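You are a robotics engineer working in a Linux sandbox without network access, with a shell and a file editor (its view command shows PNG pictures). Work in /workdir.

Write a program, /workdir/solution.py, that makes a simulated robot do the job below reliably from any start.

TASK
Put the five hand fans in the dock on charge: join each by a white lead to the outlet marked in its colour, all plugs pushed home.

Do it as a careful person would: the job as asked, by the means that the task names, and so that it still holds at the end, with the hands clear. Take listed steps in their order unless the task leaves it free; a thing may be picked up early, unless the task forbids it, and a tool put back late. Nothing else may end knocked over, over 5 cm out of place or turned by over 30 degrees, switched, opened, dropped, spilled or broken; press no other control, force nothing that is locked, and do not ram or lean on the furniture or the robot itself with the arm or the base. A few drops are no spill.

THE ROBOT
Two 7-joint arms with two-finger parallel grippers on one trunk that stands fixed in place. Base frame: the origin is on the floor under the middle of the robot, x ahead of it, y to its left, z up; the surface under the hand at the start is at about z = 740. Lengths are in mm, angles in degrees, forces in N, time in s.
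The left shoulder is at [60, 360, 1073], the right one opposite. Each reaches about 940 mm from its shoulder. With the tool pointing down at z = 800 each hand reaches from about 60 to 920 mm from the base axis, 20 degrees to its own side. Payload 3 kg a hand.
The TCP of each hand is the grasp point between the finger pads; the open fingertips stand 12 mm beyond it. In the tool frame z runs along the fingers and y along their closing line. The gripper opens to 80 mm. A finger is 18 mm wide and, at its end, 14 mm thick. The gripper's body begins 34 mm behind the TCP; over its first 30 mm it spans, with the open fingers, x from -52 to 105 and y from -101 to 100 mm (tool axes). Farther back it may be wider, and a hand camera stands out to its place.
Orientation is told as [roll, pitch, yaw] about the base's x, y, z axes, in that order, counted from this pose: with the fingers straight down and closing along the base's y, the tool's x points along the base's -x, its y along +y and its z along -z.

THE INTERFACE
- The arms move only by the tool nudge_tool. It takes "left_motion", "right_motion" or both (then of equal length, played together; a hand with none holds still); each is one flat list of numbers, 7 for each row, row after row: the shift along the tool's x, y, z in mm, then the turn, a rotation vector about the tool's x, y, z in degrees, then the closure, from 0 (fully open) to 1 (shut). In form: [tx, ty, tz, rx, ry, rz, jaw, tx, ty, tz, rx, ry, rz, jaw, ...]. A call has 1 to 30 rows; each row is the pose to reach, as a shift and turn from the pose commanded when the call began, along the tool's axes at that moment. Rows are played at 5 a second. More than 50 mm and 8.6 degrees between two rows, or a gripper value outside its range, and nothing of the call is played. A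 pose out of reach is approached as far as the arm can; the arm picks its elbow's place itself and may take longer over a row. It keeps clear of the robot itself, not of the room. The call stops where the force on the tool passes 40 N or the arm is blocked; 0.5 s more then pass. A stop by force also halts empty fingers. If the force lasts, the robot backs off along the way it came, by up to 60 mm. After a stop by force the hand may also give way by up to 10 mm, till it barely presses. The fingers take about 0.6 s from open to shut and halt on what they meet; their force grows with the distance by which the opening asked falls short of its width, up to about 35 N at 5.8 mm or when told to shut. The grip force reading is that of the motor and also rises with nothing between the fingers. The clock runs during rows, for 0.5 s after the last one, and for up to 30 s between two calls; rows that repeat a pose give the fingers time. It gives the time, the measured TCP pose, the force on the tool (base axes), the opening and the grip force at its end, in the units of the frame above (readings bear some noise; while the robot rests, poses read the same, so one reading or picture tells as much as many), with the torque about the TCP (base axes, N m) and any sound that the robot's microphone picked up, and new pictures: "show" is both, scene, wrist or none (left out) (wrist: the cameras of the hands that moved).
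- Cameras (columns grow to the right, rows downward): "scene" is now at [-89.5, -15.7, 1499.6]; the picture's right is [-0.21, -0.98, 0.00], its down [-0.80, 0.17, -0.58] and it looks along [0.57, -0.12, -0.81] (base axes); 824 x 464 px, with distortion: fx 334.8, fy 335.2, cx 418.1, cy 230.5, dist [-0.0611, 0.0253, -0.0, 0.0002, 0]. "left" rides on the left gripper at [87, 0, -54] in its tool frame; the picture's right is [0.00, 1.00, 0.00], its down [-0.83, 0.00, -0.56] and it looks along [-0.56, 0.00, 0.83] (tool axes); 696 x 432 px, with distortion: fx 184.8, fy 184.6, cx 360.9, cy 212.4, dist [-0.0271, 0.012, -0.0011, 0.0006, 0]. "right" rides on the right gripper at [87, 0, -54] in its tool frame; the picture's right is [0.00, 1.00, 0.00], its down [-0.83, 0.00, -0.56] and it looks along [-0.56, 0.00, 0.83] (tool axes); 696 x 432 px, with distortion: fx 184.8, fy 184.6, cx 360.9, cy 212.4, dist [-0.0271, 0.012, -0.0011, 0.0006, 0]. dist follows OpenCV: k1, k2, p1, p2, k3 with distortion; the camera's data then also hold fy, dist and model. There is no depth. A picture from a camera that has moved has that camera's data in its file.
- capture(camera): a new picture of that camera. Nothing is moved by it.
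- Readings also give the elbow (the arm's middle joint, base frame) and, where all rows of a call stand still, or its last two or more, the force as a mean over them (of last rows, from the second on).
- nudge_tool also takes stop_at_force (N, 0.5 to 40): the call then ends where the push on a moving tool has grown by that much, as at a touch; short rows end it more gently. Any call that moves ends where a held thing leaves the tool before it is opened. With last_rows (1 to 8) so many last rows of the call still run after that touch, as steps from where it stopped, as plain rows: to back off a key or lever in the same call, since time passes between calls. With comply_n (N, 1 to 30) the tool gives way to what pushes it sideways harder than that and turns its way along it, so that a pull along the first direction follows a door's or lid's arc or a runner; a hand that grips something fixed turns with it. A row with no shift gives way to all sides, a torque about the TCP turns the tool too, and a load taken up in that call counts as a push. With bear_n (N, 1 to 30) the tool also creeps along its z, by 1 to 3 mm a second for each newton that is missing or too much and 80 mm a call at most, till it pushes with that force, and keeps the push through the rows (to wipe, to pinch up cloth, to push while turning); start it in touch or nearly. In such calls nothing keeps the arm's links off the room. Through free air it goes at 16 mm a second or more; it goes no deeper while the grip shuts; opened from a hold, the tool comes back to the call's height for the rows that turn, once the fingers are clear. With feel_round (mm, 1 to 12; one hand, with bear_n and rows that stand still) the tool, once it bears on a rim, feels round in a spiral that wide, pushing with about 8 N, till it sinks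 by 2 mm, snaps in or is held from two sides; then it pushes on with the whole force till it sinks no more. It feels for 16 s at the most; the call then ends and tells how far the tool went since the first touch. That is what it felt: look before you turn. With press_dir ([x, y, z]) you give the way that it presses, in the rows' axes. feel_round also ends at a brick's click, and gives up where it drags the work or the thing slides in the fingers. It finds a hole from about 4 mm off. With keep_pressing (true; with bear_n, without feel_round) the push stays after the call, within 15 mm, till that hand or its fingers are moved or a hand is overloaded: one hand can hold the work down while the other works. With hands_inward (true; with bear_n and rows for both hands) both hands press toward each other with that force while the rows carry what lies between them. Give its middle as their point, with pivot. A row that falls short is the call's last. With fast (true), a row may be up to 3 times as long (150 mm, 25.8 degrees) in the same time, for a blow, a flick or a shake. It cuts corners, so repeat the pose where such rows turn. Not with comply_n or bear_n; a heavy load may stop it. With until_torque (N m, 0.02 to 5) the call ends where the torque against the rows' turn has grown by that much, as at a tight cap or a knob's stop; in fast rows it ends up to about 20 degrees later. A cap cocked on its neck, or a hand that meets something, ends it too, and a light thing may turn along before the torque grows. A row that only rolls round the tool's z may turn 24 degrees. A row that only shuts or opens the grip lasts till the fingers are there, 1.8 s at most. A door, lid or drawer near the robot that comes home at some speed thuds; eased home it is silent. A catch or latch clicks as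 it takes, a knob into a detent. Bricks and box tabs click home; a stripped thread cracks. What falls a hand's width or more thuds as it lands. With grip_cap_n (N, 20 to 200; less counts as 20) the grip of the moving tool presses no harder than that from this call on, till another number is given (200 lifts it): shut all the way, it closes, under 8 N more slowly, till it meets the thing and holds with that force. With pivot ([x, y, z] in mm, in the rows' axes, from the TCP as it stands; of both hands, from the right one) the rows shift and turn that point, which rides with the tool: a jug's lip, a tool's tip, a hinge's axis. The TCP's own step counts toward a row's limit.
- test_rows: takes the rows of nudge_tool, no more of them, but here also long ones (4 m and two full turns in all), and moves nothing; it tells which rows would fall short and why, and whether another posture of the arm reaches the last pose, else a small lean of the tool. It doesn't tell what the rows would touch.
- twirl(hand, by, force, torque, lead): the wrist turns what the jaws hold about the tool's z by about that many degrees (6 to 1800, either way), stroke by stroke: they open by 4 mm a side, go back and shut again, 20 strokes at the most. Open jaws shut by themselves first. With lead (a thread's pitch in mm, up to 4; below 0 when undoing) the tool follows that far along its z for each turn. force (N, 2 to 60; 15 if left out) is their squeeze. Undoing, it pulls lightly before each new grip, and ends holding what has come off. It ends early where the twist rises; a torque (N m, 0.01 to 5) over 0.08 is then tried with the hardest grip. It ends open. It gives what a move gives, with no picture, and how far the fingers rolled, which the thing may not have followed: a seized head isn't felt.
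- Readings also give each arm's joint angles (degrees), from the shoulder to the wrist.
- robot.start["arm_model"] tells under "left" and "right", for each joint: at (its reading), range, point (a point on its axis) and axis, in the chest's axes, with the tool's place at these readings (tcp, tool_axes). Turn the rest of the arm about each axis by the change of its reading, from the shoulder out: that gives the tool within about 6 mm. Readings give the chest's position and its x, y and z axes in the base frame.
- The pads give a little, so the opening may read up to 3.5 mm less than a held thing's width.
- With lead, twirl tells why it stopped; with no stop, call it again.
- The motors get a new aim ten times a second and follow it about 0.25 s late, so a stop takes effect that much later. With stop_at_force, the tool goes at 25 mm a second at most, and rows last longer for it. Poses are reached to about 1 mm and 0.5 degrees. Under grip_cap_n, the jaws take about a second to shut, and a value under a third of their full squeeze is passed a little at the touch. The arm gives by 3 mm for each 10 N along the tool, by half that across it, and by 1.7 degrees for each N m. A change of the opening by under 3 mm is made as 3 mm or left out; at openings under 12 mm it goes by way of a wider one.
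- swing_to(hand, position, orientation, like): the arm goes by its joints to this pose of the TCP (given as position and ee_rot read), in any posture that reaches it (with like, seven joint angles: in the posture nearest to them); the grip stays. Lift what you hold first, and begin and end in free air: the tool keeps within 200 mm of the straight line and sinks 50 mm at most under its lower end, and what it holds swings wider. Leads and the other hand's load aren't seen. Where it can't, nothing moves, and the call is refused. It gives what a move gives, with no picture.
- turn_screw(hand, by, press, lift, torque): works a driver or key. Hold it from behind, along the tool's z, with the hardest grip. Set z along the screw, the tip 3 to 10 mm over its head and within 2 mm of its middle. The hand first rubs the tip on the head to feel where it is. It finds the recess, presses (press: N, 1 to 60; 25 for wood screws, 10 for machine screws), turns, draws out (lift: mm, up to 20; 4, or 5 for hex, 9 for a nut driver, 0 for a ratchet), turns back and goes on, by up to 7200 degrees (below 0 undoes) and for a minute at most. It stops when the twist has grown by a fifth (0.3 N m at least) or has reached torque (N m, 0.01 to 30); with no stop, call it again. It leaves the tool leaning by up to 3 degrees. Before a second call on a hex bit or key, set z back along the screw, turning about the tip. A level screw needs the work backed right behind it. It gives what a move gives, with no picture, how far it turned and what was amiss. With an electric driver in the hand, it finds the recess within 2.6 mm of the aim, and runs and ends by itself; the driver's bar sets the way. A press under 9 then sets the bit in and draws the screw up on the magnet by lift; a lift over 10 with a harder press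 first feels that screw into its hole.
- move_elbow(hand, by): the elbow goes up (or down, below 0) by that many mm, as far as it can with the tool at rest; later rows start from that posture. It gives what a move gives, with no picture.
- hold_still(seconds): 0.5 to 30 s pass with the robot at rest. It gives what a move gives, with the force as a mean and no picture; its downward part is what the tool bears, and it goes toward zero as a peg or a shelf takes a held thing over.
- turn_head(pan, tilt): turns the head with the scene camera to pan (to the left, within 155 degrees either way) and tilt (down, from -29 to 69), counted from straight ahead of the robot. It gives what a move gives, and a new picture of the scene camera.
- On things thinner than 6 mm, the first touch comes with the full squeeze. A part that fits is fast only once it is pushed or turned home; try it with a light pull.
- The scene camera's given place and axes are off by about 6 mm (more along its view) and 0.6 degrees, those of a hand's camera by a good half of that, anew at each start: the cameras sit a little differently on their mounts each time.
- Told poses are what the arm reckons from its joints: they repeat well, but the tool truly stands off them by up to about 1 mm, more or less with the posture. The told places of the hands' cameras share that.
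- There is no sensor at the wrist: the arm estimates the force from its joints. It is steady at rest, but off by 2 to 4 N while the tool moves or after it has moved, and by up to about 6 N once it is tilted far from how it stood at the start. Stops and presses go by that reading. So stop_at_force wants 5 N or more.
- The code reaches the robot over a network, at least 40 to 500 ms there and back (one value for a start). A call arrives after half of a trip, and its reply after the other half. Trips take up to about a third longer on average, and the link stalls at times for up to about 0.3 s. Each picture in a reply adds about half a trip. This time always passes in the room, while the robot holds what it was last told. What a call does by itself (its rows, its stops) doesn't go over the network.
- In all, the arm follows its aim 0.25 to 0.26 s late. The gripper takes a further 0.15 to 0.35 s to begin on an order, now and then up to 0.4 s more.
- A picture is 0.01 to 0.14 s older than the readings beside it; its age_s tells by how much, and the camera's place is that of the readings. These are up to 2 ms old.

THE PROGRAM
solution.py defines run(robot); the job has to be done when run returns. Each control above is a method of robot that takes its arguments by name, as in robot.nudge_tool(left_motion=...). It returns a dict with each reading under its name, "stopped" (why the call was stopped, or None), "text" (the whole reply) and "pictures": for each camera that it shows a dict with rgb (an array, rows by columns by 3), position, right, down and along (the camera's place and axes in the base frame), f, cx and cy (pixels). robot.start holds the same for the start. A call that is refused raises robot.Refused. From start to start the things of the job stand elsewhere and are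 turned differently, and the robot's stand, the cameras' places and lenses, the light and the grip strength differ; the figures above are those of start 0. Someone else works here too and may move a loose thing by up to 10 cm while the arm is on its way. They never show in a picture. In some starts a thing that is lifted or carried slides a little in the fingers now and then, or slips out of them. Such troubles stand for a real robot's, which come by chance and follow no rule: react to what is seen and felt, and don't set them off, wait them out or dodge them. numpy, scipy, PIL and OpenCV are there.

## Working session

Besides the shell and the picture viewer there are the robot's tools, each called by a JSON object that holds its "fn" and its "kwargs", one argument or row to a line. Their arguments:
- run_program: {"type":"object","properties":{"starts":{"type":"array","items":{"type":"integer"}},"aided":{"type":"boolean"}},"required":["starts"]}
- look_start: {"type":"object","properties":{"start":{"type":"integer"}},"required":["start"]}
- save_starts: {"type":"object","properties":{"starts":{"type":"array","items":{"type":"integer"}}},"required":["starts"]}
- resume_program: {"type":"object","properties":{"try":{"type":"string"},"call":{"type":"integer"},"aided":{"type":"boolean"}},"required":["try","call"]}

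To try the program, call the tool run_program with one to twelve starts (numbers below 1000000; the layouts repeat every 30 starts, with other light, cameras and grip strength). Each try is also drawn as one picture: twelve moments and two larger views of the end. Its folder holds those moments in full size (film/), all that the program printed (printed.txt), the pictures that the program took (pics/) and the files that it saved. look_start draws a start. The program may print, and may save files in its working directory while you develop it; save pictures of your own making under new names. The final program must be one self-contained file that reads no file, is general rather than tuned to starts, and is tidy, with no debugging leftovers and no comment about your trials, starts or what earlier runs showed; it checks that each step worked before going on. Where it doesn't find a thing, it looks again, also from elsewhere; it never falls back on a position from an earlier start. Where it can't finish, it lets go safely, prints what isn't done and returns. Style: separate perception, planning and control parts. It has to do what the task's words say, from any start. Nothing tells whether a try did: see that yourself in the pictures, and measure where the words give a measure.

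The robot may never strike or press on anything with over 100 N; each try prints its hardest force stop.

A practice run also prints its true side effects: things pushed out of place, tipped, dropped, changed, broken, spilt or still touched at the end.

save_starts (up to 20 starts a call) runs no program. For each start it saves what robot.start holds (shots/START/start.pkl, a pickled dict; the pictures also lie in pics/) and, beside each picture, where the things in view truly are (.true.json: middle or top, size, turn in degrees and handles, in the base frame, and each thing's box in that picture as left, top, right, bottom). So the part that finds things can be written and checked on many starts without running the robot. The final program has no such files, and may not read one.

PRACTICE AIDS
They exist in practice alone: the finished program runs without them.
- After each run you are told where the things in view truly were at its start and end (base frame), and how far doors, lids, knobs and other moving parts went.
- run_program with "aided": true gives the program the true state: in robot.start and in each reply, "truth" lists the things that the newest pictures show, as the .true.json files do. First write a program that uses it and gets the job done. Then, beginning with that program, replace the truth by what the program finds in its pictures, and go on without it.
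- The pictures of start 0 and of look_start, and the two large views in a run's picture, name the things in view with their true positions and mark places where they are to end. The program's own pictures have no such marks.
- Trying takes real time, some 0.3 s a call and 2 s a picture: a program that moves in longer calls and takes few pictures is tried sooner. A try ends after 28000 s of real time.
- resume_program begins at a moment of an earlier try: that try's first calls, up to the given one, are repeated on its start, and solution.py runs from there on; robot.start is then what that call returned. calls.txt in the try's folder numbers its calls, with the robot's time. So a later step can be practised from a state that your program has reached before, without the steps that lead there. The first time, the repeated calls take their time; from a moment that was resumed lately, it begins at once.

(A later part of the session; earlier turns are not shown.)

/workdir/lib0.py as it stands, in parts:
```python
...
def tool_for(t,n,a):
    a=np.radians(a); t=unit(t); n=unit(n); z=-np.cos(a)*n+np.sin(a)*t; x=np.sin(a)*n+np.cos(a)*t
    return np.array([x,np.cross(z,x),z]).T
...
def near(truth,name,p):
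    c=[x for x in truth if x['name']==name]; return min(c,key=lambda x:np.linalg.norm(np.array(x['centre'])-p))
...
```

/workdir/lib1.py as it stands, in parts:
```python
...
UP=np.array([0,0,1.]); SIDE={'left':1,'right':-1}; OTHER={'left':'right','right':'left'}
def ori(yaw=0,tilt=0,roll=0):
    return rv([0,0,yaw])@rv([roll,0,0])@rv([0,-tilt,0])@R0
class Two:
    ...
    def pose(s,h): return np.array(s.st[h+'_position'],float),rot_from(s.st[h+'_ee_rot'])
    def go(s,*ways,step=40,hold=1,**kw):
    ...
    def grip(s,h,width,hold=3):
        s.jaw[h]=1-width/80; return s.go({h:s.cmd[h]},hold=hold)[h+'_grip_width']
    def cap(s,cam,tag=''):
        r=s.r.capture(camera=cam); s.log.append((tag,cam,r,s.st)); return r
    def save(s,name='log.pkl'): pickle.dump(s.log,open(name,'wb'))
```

View /workdir/v/m.png

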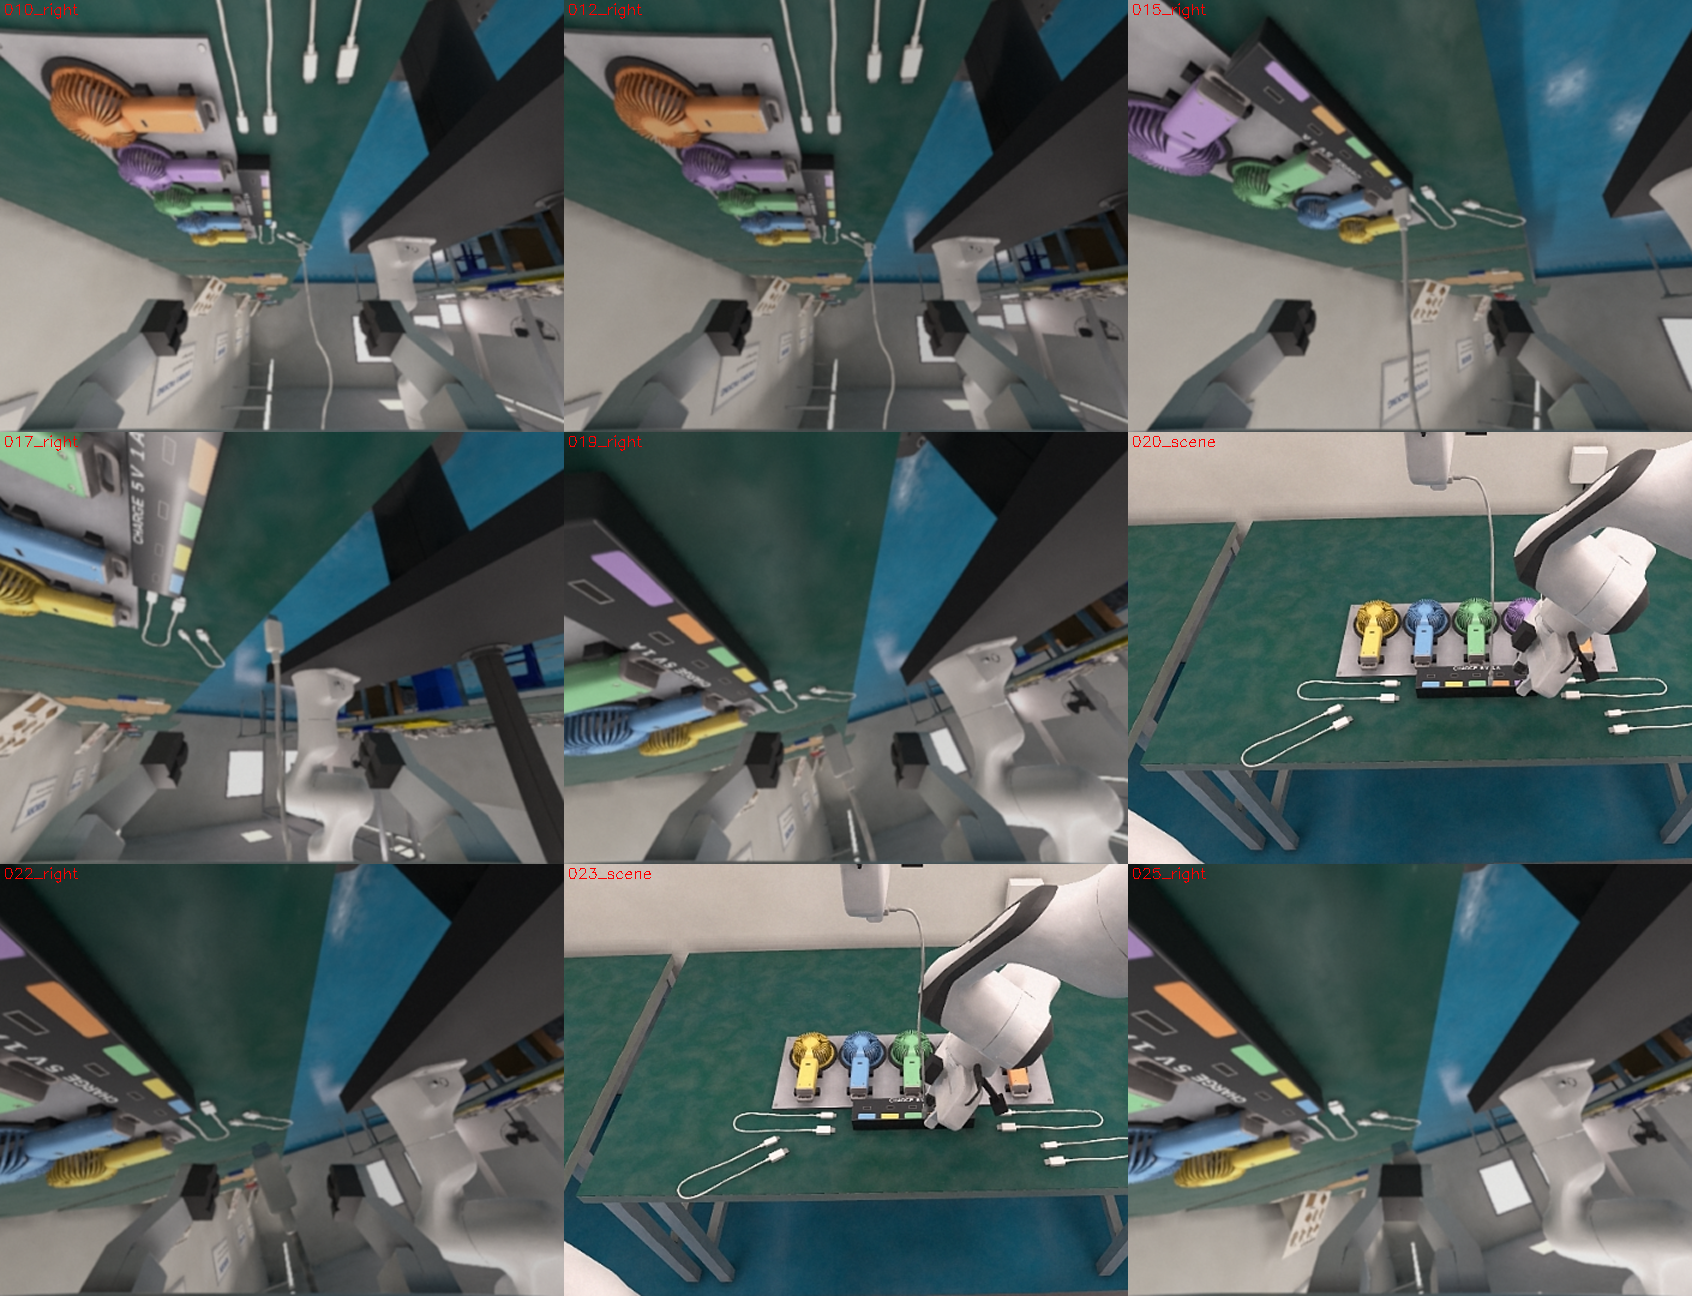

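```bash
cd /workdir; python3 - <<'E'
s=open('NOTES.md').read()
i=s.index('## PLAN'); j=s.index('- capture()')
s=s[:i]+'''## mid-air two-handed grasp TRIED AND DROPPED (block pushes cord, plug swings, low contrast)
## PLAN (single arm per plug, lead by lead, small plug first)
 calibrate wrist cams on hub labels/rims (multi view); survey from above; pair plugs by orientation-lifted Dijkstra + memory;
 tilted grasp a=45 if collision-free else RELAY (vertical grasp, lay in clear spot, regrasp); topple on-edge plugs with finger sweep; pivot on hub wall for 3 middle fans (a>=57);
 measure in hand; insert (direct, then feel_round, wiggle), 'snap' = ok, push on to ~20 N; watch 'pop'. Middle lead first (hand body hits hub plugs). lib1.py = two-arm motion helper (Two, ori)
'''+s[j:]
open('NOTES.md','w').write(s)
E
cat > solution.py <<'E'
exec(open('/workdir/lib1.py').read())
def run(robot):
    T=Two(robot); V=lambda *a:np.array(a,float); tr0=robot.start['truth']
    f=[x for x in tr0 if 'fan' in x['name']][0]; k={'yellow':220,'blue':110,'green':0,'purple':-110,'orange':-220}[f['name'].split()[0]]
    C=V(f['centre'][0]-127,f['centre'][1]-k,774); park={h:(V(450,420*s,1050),ori()) for h,s in SIDE.items()}
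    T.go(park); T.cap('scene','scene')
    def view(h,yaw,tilt,cam,tag):
        R=ori(yaw,tilt); T.go({h:(cam-R@V(87,0,-54),R)},hold=2); return T.cap(h,tag)
    seen=[]
    for h,s in SIDE.items():
        seen+=view(h,0,-34,C+V(-70,200*s,230),'survey')['truth']
        for yaw,tilt,off in [(0,-34,V(0,0,175)),(0,10,V(-10,60*s,170)),(0,45,V(-110,0,125)),(-60*s,0,V(-50,85*s,160)),(-120*s,-20,V(20,40*s,175))]:
            view(h,yaw,tilt,C+off,'cal')
        T.go({h:park[h]})
    r=T.cap('scene','scene2'); P0=[x for x in tr0 if 'plug' in x['name']]; P1=[x for x in r['truth'] if 'plug' in x['name']]
    print('moved',[(a['centre'],b['centre']) for a,b in zip(P0,P1) if np.linalg.norm(V(*a['centre'])-b['centre'])>3])
    for h,P in (('left',P1[3]),('right',P1[8])):
        if abs(P['centre'][2]-744)>2: continue
        y=np.radians(P['yaw']); t=V(-np.sin(y),np.cos(y),0); c=V(*P['centre']); R=tool_for(t,UP,45); g=c-3*t; g[2]=756
        T.jaw[h]=1-(P['size'][0]+12)/80
        for yaw,tilt,off in [(0,-34,V(0,60*SIDE[h],170)),(0,0,V(-100,-30*SIDE[h],150))]: view(h,yaw,tilt,c+off,'close')
        T.go({h:(g+[0,0,100],R)}); T.go({h:(g+[0,0,45],R)}); r=T.cap(h,'pre'); Q=near(r['truth'],P['name'],c)
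        if np.linalg.norm(c-Q['centre'])>3: print('moved late',c,Q['centre']); T.go({h:park[h]}); continue
        T.go({h:(g,R)},step=8,stop_at_force=10); w=T.grip(h,0); out=[]
        def note():
            r=T.cap(h,'hand'); x=near(r['truth'],P['name'],T.pose(h)[0]); p,R=T.pose(h); out.append(f"{(R.T@(x['centre']-p)).round()[[0,2]]} {x['tilt']} w{T.st[h+'_grip_width']}")
        note(); T.go({h:(g+[0,0,80],R)}); note()
        for i in range(3):
            T.go({h:(V(C[0],g[1]-60*SIDE[h],930),ori(0,45))},{h:(V(C[0]+80,g[1],900),ori(0,45))}); note()
            T.go({h:(g+[0,0,120],R)}); note()
        print(h,'; '.join(out))
        T.go({h:(g+[0,0,1],R)},step=15); T.grip(h,P['size'][0]+12); T.go({h:(g+[0,0,100],R)},{h:park[h]})
    T.save()
E
```

```text
(no output)
```

{"fn": "run_program", "kwargs": {
  "starts": [2,3,5,7,9,12,14,16],
  "aided": true
}}

```text
start 2: the program ran to its end; ended at 147 s after 83 calls; force stops 0; side effects: none; picture: runs/016_start2/film.png
truly, at the start (base frame, mm): white lead middle [550.0, 382.0, 742.0]; large plug middle [531.0, 273.0, 744.0], turned -180.0 degrees; small plug middle [569.0, 273.0, 744.0], turned -180.0 degrees; white lead middle [431.0, 359.0, 742.0]; large plug middle [446.0, 249.0, 744.0], turned -162.0 degrees; small plug middle [482.0, 261.0, 744.0], turned -162.0 degrees; white lead middle [492.0, 4.0, 742.0]; large plug middle [468.0, 112.0, 744.0], turned 3.0 degrees; small plug middle [506.0, 114.0, 744.0], turned 3.0 degrees; white lead middle [571.0, -277.0, 742.0]; large plug middle [537.0, -174.0, 744.0], turned 14.0 degrees; small plug middle [574.0, -165.0, 744.0], turned 14.0 degrees; white lead middle [454.0, -269.0, 742.0]; large plug middle [458.0, -158.0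, 744.0], turned -12.0 degrees; small plug middle [496.0, -166.0, 744.0], turned -12.0 degrees; yellow hand fan middle [697.0, 260.0, 769.0], turned -90.0 degrees
truly, at the end (base frame, mm): white lead middle [550.0, 382.0, 742.0]; large plug middle [531.0, 273.0, 744.0], turned 180.0 degrees; small plug middle [569.0, 273.0, 744.0], turned -180.0 degrees; white lead middle [514.0, 300.0, 747.0]; large plug middle [477.0, 204.0, 744.0], turned -60.0 degrees; small plug middle [484.0, 262.0, 750.0], turned -155.0 degrees; white lead middle [492.0, 4.0, 742.0]; large plug middle [468.0, 112.0, 744.0], turned 3.0 degrees; small plug middle [506.0, 114.0, 744.0], turned 3.0 degrees; white lead middle [571.0, -277.0, 742.0]; large plug middle [537.0, -174.0, 744.0], turned 14.0 degrees; small plug middle [574.0, -165.0, 744.0], turned 14.0 degrees; white lead middle [524.0, -227.0, 746.0]; large plug middle [460.0, -155.0, 750.0], turned -3.0 degrees; small plug middle [538.0, -98.0, 744.0], turned 8.0 degrees; yellow hand fan middle [697.0, 260.0, 769.0], turned -90.0 degrees
moved []
left [-6. 11.] 91 w12.2; [-5. 12.] 91 w12.2; [-6. 11.] 2 w12.2; [-6. 12.] 91 w12.2; [-7. 12.] 2 w12.2; [-6. 12.] 91 w12.2; [-6. 12.] 2 w12.2; [-6. 12.] 91 w12.2
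right [-6. 10.] 90 w15.8; [-6. 10.] 90 w15.8; [-7. 10.] 1 w16.2; [-6. 10.] 90 w15.8; [-7. 10.] 1 w16.2; [-6. 11.] 90 w15.8; [-7. 11.] 1 w16.2; [-7. 11.] 90 w15.8

start 3: the program ran to its end; ended at 176 s after 86 calls; force stops 0; side effects: none; picture: runs/016_start3/film.png
truly, at the start (base frame, mm): white lead middle [569.0, 341.0, 742.0]; large plug middle [580.0, 231.0, 744.0], turned -164.0 degrees; small plug middle [617.0, 241.0, 744.0], turned -164.0 degrees; white lead middle [506.0, 342.0, 742.0]; large plug middle [501.0, 232.0, 744.0], turned -172.0 degrees; small plug middle [539.0, 236.0, 744.0], turned -172.0 degrees; white lead middle [509.0, 6.0, 742.0]; large plug middle [496.0, 117.0, 744.0], turned -3.0 degrees; small plug middle [534.0, 115.0, 744.0], turned -3.0 degrees; white lead middle [618.0, -271.0, 742.0]; large plug middle [582.0, -166.0, 744.0], turned 9.0 degrees; small plug middle [619.0, -160.0, 744.0], turned 9.0 degrees; white lead middle [463.0, -270.0, 742.0]; large plug middle [504.0, -168.0, 744.0], turned -32.0 degrees; small plug middle [537.0, -187.0, 744.0], turned -32.0 degrees; orange hand fan middle [747.0, -180.0, 769.0], turned -90.0 degrees
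truly, at the end (base frame, mm): white lead middle [569.0, 341.0, 742.0]; large plug middle [580.0, 231.0, 744.0], turned -164.0 degrees; small plug middle [617.0, 241.0, 744.0], turned -164.0 degrees; white lead middle [552.0, 278.0, 749.0]; large plug middle [526.0, 166.0, 744.0], turned -36.0 degrees; small plug middle [543.0, 237.0, 752.0], turned -163.0 degrees; white lead middle [509.0, 6.0, 742.0]; large plug middle [496.0, 117.0, 744.0], turned -3.0 degrees; small plug middle [534.0, 115.0, 744.0], turned -3.0 degrees; white lead middle [618.0, -271.0, 742.0]; large plug middle [582.0, -166.0, 744.0], turned 9.0 degrees; small plug middle [619.0, -160.0, 744.0], turned 9.0 degrees; white lead middle [540.0, -216.0, 750.0]; large plug middle [505.0, -163.0, 751.0], turned -43.0 degrees; small plug middle [579.0, -105.0, 744.0], turned 16.0 degrees; yellow hand fan middle [747.0, 260.0, 769.0], turned -90.0 degrees
   ! 32.2 right hand out of reach, approached as far as the arm can: row 6 (row 6: the arm is stretched; short by 36.0 mm and 0.0 degrees)
   short right 35.3 [662.  40. 856.]
moved []
left [-7. 10.] 90 w12.1; [-7. 10.] 90 w12.1; [-8. 11.] 0 w12.1; [-7. 11.] 90 w12.1; [-8. 11.] 0 w12.1; [-7. 11.] 90 w12.1; [-7. 11.] 0 w12.1; [-8. 11.] 89 w12.1
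right [-7. 10.] 91 w16.1; [-7. 10.] 91 w16.1; [-7. 10.] 2 w16.4; [-6. 10.] 91 w16.1; [-7. 11.] 2 w16.4; [-7. 11.] 91 w16.1; [-7. 11.] 2 w16.1; [-7. 11.] 91 w16.1

start 5: the program ran to its end; ended at 171 s after 84 calls; force stops 0; side effects: none; picture: runs/016_start5/film.png
truly, at the start (base frame, mm): white lead middle [455.0, 226.0, 742.0]; large plug middle [426.0, 119.0, 744.0], turned 175.0 degrees; small plug middle [464.0, 116.0, 744.0], turned 175.0 degrees; white lead middle [334.0, 199.0, 742.0]; large plug middle [347.0, 89.0, 744.0], turned -164.0 degrees; small plug middle [383.0, 100.0, 744.0], turned -164.0 degrees; white lead middle [380.0, -138.0, 742.0]; large plug middle [361.0, -60.0, 744.0], turned 25.0 degrees; small plug middle [395.0, -44.0, 744.0], turned 25.0 degrees; white lead middle [482.0, -354.0, 742.0]; large plug middle [434.0, -262.0, 744.0], turned 33.0 degrees; small plug middle [466.0, -241.0, 744.0], turned 33.0 degrees; white lead middle [352.0, -325.0, 742.0]; large plug middle [351.0, -214.0, 745.0], turned -9.0 degrees; small plug middle [388.0, -220.0, 744.0], turned -9.0 degrees; yellow hand fan middle [597.0, 160.0, 769.0], turned -90.0 degrees
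truly, at the end (base frame, mm): white lead middle [455.0, 226.0, 742.0]; large plug middle [426.0, 119.0, 744.0], turned 175.0 degrees; small plug middle [464.0, 116.0, 744.0], turned 175.0 degrees; white lead middle [410.0, 146.0, 746.0]; large plug middle [383.0, 45.0, 744.0], turned -49.0 degrees; small plug middle [383.0, 98.0, 750.0], turned -159.0 degrees; white lead middle [380.0, -138.0, 742.0]; large plug middle [361.0, -60.0, 744.0], turned 25.0 degrees; small plug middle [395.0, -44.0, 744.0], turned 25.0 degrees; white lead middle [482.0, -354.0, 742.0]; large plug middle [434.0, -262.0, 744.0], turned 33.0 degrees; small plug middle [466.0, -241.0, 744.0], turned 33.0 degrees; white lead middle [540.0, -226.0, 776.0]; large plug middle [475.0, -201.0, 762.0], turned 34.0 degrees; small plug middle [438.0, -193.0, 746.0], turned 81.0 degrees; orange hand fan middle [597.0, -280.0, 769.0], turned -90.0 degrees
moved []
left [-6. 11.] 90 w12.1; [-7. 11.] 90 w12.1; [-6. 11.] 1 w12.2; [-6. 12.] 90 w12.1; [-6. 12.] 1 w12.2; [-6. 12.] 90 w12.1; [-6. 11.] 1 w12.2; [-6. 12.] 90 w12.1
   ! 143.9 right hand out of reach, approached as far as the arm can: row 7 (row 7: the arm can't take that pose from this posture; short by 13.0 mm and 9.0 degrees)
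   short right 126.6 [ 351. -217.  876.]
   ! 151.4 right hand out of reach, approached as far as the arm can: row 7 (row 7: the arm can't take that pose from this posture; short by 14.0 mm and 9.0 degrees)
   short right 126.8 [ 351. -217.  876.]
   ! 158.8 right hand out of reach, approached as far as the arm can: row 7 (row 7: the arm can't take that pose from this posture; short by 14.0 mm and 9.0 degrees)
   short right 126.7 [ 351. -217.  876.]
right [-5. 10.] 90 w16.1; [-6. 11.] 90 w16.1; [-6. 10.] 1 w16.1; [-6. 10.] 37 w16.1; [-6. 11.] 1 w16.1; [-6. 10.] 36 w16.1; [-6. 10.] 1 w16.1; [-6. 11.] 36 w16.1
   ! 160.7 right hand out of reach, approached as far as the arm can: row 1 (row 1: the arm can't take that pose from this posture; short by 12.0 mm and 5.0 degrees)
   short right 182.6 [ 351. -217.  757.]
   ! 162.8 heard: thud

start 7: the program ran to its end; ended at 146 s after 83 calls; force stops 1, the hardest at 40 N; side effects: none; picture: runs/016_start7/film.png
truly, at the start (base frame, mm): white lead middle [513.0, 222.0, 742.0]; large plug middle [475.0, 120.0, 744.0], turned 163.0 degrees; small plug middle [512.0, 109.0, 744.0], turned 163.0 degrees; white lead middle [418.0, 218.0, 742.0]; large plug middle [399.0, 109.0, 744.0], turned 180.0 degrees; small plug middle [437.0, 109.0, 744.0], turned 180.0 degrees; white lead middle [421.0, -83.0, 742.0]; large plug middle [422.0, 28.0, 744.0], turned -10.0 degrees; small plug middle [459.0, 22.0, 744.0], turned -11.0 degrees; white lead middle [520.0, -389.0, 742.0]; large plug middle [480.0, -285.0, 744.0], turned 11.0 degrees; small plug middle [518.0, -277.0, 744.0], turned 11.0 degrees; white lead middle [420.0, -358.0, 742.0]; large plug middle [390.0, -251.0, 744.0], turned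 6.0 degrees; small plug middle [428.0, -247.0, 744.0], turned 6.0 degrees; yellow hand fan middle [647.0, 160.0, 769.0], turned -90.0 degrees
truly, at the end (base frame, mm): white lead middle [513.0, 222.0, 742.0]; large plug middle [476.0, 121.0, 744.0], turned 166.0 degrees; small plug middle [512.0, 109.0, 744.0], turned 163.0 degrees; white lead middle [419.0, 219.0, 742.0]; large plug middle [399.0, 109.0, 744.0], turned 180.0 degrees; small plug middle [439.0, 110.0, 744.0], turned -178.0 degrees; white lead middle [421.0, -83.0, 742.0]; large plug middle [422.0, 28.0, 744.0], turned -10.0 degrees; small plug middle [459.0, 22.0, 744.0], turned -11.0 degrees; white lead middle [520.0, -389.0, 742.0]; large plug middle [480.0, -285.0, 744.0], turned 11.0 degrees; small plug middle [516.0, -278.0, 744.0], turned 12.0 degrees; white lead middle [470.0, -316.0, 745.0]; large plug middle [390.0, -250.0, 749.0], turned 13.0 degrees; small plug middle [472.0, -189.0, 744.0], turned 12.0 degrees; orange hand fan middle [647.0, -280.0, 769.0], turned -90.0 degrees
moved []
   ! 55.9 stopped in row 6 (left hand): the force on the tool changed by as much as was asked; the commanded pose now lies on the row's line, as far along as the tool got
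left [-12.  16.] 90 w0.0; [-63.  67.] 90 w0.0; [172.  48.] 90 w0.0; [-91.  96.] 90 w0.0; [172.  49.] 90 w0.0; [-92.  96.] 90 w0.0; [173.  48.] 90 w0.0; [-91.  96.] 90 w0.0
   ! 89.3 stopped in row 9 (left hand): the force on the tool passed its limit at 40 N (the readings are from after the stop); the commanded pose is now the measured one
right [-7. 10.] 90 w16.3; [-7. 10.] 90 w16.3; [-7. 10.] 1 w16.3; [-7. 10.] 90 w16.3; [-7. 10.] 1 w16.3; [-6. 10.] 90 w16.3; [-7. 10.] 1 w16.3; [-7. 10.] 90 w16.3

start 9: the program ran to its end; ended at 143 s after 83 calls; force stops 0; side effects: none; picture: runs/016_start9/film.png
truly, at the start (base frame, mm): white lead middle [500.0, 242.0, 743.0]; large plug middle [479.0, 133.0, 744.0], turned 179.0 degrees; small plug middle [517.0, 133.0, 744.0], turned -179.0 degrees; white lead middle [452.0, 257.0, 742.0]; large plug middle [392.0, 164.0, 744.0], turned 157.0 degrees; small plug middle [427.0, 149.0, 744.0], turned 159.0 degrees; white lead middle [409.0, -111.0, 742.0]; large plug middle [416.0, 0.0, 744.0], turned -14.0 degrees; small plug middle [453.0, -9.0, 744.0], turned -14.0 degrees; white lead middle [458.0, -322.0, 742.0]; large plug middle [444.0, -212.0, 744.0], turned -3.0 degrees; small plug middle [482.0, -214.0, 744.0], turned -3.0 degrees; white lead middle [426.0, -411.0, 743.0]; large plug middle [409.0, -301.0, 744.0], turned -1.0 degrees; small plug middle [447.0, -302.0, 744.0], turned -2.0 degrees; orange hand fan middle [647.0, -280.0, 769.0], turned -90.0 degrees
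truly, at the end (base frame, mm): white lead middle [508.0, 241.0, 742.0]; large plug middle [479.0, 133.0, 744.0], turned 178.0 degrees; small plug middle [517.0, 133.0, 744.0], turned -179.0 degrees; white lead middle [373.0, 205.0, 743.0]; large plug middle [417.0, 95.0, 744.0], turned -157.0 degrees; small plug middle [427.0, 153.0, 746.0], turned 146.0 degrees; white lead middle [409.0, -111.0, 742.0]; large plug middle [416.0, 0.0, 744.0], turned -14.0 degrees; small plug middle [453.0, -9.0, 744.0], turned -14.0 degrees; white lead middle [456.0, -322.0, 742.0]; large plug middle [443.0, -213.0, 744.0], turned -7.0 degrees; small plug middle [483.0, -214.0, 744.0], turned -3.0 degrees; white lead middle [438.0, -349.0, 755.0]; large plug middle [408.0, -298.0, 748.0], turned -7.0 degrees; small plug middle [455.0, -228.0, 746.0], turned 124.0 degrees; orange hand fan middle [647.0, -280.0, 769.0], turned -90.0 degrees
moved []
left [-7. 11.] 91 w12.1; [-6. 11.] 91 w12.1; [-7. 12.] 1 w12.1; [-7. 11.] 91 w12.1; [-6. 12.] 1 w12.1; [-6. 11.] 90 w12.1; [-7. 12.] 1 w12.1; [-6. 11.] 91 w12.1
right [-7. 11.] 91 w16.3; [-7. 11.] 91 w16.3; [-7. 11.] 3 w16.3; [-6. 12.] 91 w16.1; [-6. 12.] 3 w16.1; [-6. 12.] 93 w16.1; [-6. 11.] 3 w16.1; [-6. 13.] 96 w16.1

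start 12: the program ran to its end; ended at 154 s after 83 calls; force stops 0; side effects: none; picture: runs/016_start12/film.png
truly, at the start (base frame, mm): white lead middle [578.0, 284.0, 743.0]; large plug middle [528.0, 185.0, 745.0], turned 164.0 degrees; small plug middle [567.0, 173.0, 744.0], turned 163.0 degrees; white lead middle [528.0, 189.0, 742.0]; large plug middle [446.0, 114.0, 744.0], turned 142.0 degrees; small plug middle [476.0, 91.0, 744.0], turned 143.0 degrees; white lead middle [478.0, -186.0, 742.0]; large plug middle [459.0, -87.0, 744.0], turned 21.0 degrees; small plug middle [494.0, -73.0, 744.0], turned 21.0 degrees; white lead middle [534.0, -313.0, 742.0]; large plug middle [497.0, -207.0, 744.0], turned 4.0 degrees; small plug middle [535.0, -204.0, 744.0], turned 3.0 degrees; white lead middle [481.0, -422.0, 742.0]; large plug middle [456.0, -314.0, 744.0], turned 3.0 degrees; small plug middle [494.0, -312.0, 744.0], turned 3.0 degrees; yellow hand fan middle [697.0, 160.0, 769.0], turned -90.0 degrees
truly, at the end (base frame, mm): white lead middle [540.0, 247.0, 743.0]; large plug middle [546.0, 120.0, 745.0], turned -169.0 degrees; small plug middle [568.0, 169.0, 744.0], turned 157.0 degrees; white lead middle [546.0, 128.0, 755.0]; large plug middle [442.0, 116.0, 744.0], turned 107.0 degrees; small plug middle [454.0, 77.0, 748.0], turned 100.0 degrees; white lead middle [477.0, -185.0, 742.0]; large plug middle [459.0, -87.0, 744.0], turned 21.0 degrees; small plug middle [494.0, -73.0, 744.0], turned 21.0 degrees; white lead middle [534.0, -313.0, 742.0]; large plug middle [497.0, -207.0, 744.0], turned 4.0 degrees; small plug middle [535.0, -204.0, 744.0], turned 3.0 degrees; white lead middle [491.0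, -391.0, 745.0]; large plug middle [456.0, -312.0, 748.0], turned 4.0 degrees; small plug middle [494.0, -271.0, 744.0], turned 10.0 degrees; orange hand fan middle [697.0, -280.0, 769.0], turned -90.0 degrees
moved []
left [-7. 11.] 90 w12.0; [-6. 11.] 90 w12.0; [-7. 12.] 1 w12.0; [-7. 11.] 90 w12.0; [-7. 11.] 1 w12.0; [-7. 11.] 90 w12.0; [-7. 11.] 1 w12.0; [-8. 11.] 90 w12.0
right [-6. 10.] 90 w16.2; [-6. 10.] 90 w16.2; [-6. 11.] 1 w16.2; [-6. 11.] 90 w16.2; [-6. 11.] 1 w16.2; [-5. 11.] 90 w16.2; [-6. 11.] 1 w16.2; [-6. 11.] 90 w16.2

start 14: the program ran to its end; ended at 138 s after 83 calls; force stops 0; side effects: none; picture: runs/016_start14/film.png
truly, at the start (base frame, mm): white lead middle [501.0, 303.0, 742.0]; large plug middle [490.0, 192.0, 744.0], turned -175.0 degrees; small plug middle [528.0, 195.0, 744.0], turned -175.0 degrees; white lead middle [433.0, 287.0, 742.0]; large plug middle [387.0, 186.0, 744.0], turned 165.0 degrees; small plug middle [424.0, 176.0, 744.0], turned 165.0 degrees; white lead middle [413.0, -44.0, 742.0]; large plug middle [384.0, 63.0, 744.0], turned 5.0 degrees; small plug middle [422.0, 67.0, 744.0], turned 5.0 degrees; white lead middle [513.0, -295.0, 742.0]; large plug middle [481.0, -191.0, 744.0], turned 13.0 degrees; small plug middle [518.0, -182.0, 744.0], turned 13.0 degrees; white lead middle [440.0, -382.0, 742.0]; large plug middle [389.0, -283.0, 744.0], turned 17.0 degrees; small plug middle [426.0, -271.0, 744.0], turned 17.0 degrees; yellow hand fan middle [647.0, 210.0, 769.0], turned -90.0 degrees
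truly, at the end (base frame, mm): white lead middle [501.0, 303.0, 742.0]; large plug middle [490.0, 192.0, 744.0], turned -175.0 degrees; small plug middle [528.0, 195.0, 744.0], turned -175.0 degrees; white lead middle [361.0, 223.0, 742.0]; large plug middle [414.0, 116.0, 744.0], turned -152.0 degrees; small plug middle [423.0, 180.0, 745.0], turned 155.0 degrees; white lead middle [413.0, -44.0, 742.0]; large plug middle [384.0, 63.0, 744.0], turned 5.0 degrees; small plug middle [422.0, 67.0, 744.0], turned 5.0 degrees; white lead middle [513.0, -295.0, 742.0]; large plug middle [481.0, -191.0, 744.0], turned 13.0 degrees; small plug middle [518.0, -182.0, 744.0], turned 13.0 degrees; white lead middle [422.0, -318.0, 753.0]; large plug middle [388.0, -282.0, 747.0], turned -8.0 degrees; small plug middle [438.0, -197.0, 746.0], turned 162.0 degrees; orange hand fan middle [647.0, -230.0, 769.0], turned -90.0 degrees
moved []
left [-6. 10.] 91 w12.1; [-6. 11.] 91 w12.1; [-7. 11.] 2 w12.1; [-6. 11.] 91 w12.1; [-7. 11.] 2 w12.1; [-6. 10.] 91 w12.1; [-6. 11.] 2 w12.1; [-5. 11.] 91 w12.1
right [-7. 11.] 90 w16.0; [-6. 11.] 90 w16.0; [-6. 10.] 1 w16.0; [-6. 10.] 90 w16.0; [-6. 11.] 1 w16.0; [-6. 10.] 90 w16.0; [-6. 10.] 1 w16.0; [-6. 10.] 90 w16.0

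start 16: the program ran to its end; ended at 153 s after 83 calls; force stops 0; side effects: none; picture: runs/016_start16/film.png
truly, at the start (base frame, mm): white lead middle [564.0, 319.0, 742.0]; large plug middle [541.0, 210.0, 744.0], turned 178.0 degrees; small plug middle [579.0, 209.0, 744.0], turned 178.0 degrees; white lead middle [488.0, 363.0, 742.0]; large plug middle [435.0, 266.0, 744.0], turned 161.0 degrees; small plug middle [471.0, 253.0, 744.0], turned 161.0 degrees; white lead middle [457.0, -67.0, 742.0]; large plug middle [430.0, 40.0, 744.0], turned 4.0 degrees; small plug middle [468.0, 43.0, 744.0], turned 4.0 degrees; white lead middle [530.0, -262.0, 742.0]; large plug middle [528.0, -151.0, 744.0], turned -9.0 degrees; small plug middle [565.0, -156.0, 744.0], turned -9.0 degrees; white lead middle [473.0, -325.0, 742.0]; large plug middle [452.0, -216.0, 744.0], turned 1.0 degrees; small plug middle [490.0, -215.0, 744.0], turned 1.0 degrees; yellow hand fan middle [697.0, 260.0, 769.0], turned -90.0 degrees
truly, at the end (base frame, mm): white lead middle [564.0, 319.0, 742.0]; large plug middle [541.0, 210.0, 744.0], turned 178.0 degrees; small plug middle [579.0, 209.0, 744.0], turned 178.0 degrees; white lead middle [413.0, 302.0, 743.0]; large plug middle [468.0, 196.0, 744.0], turned -151.0 degrees; small plug middle [469.0, 258.0, 745.0], turned 148.0 degrees; white lead middle [457.0, -67.0, 742.0]; large plug middle [430.0, 40.0, 744.0], turned 4.0 degrees; small plug middle [468.0, 43.0, 744.0], turned 4.0 degrees; white lead middle [530.0, -262.0, 742.0]; large plug middle [528.0, -151.0, 744.0], turned -9.0 degrees; small plug middle [565.0, -156.0, 744.0], turned -9.0 degrees; white lead middle [469.0, -263.0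, 750.0]; large plug middle [451.0, -218.0, 749.0], turned -9.0 degrees; small plug middle [481.0, -144.0, 746.0], turned 173.0 degrees; yellow hand fan middle [697.0, 260.0, 769.0], turned -90.0 degrees
moved []
left [-6. 11.] 91 w12.3; [-5. 11.] 91 w12.3; [-5. 11.] 2 w12.0; [-6. 11.] 91 w12.0; [-7. 11.] 2 w12.0; [-6. 11.] 91 w12.0; [-6. 11.] 2 w12.0; [-6. 12.] 91 w12.0
right [-5. 11.] 90 w16.2; [-6. 12.] 90 w16.2; [-5. 11.] 0 w16.2; [-5. 11.] 90 w16.2; [-6. 11.] 0 w16.2; [-5. 11.] 90 w16.2; [-6. 12.] 0 w16.2; [-5. 11.] 90 w16.2
```

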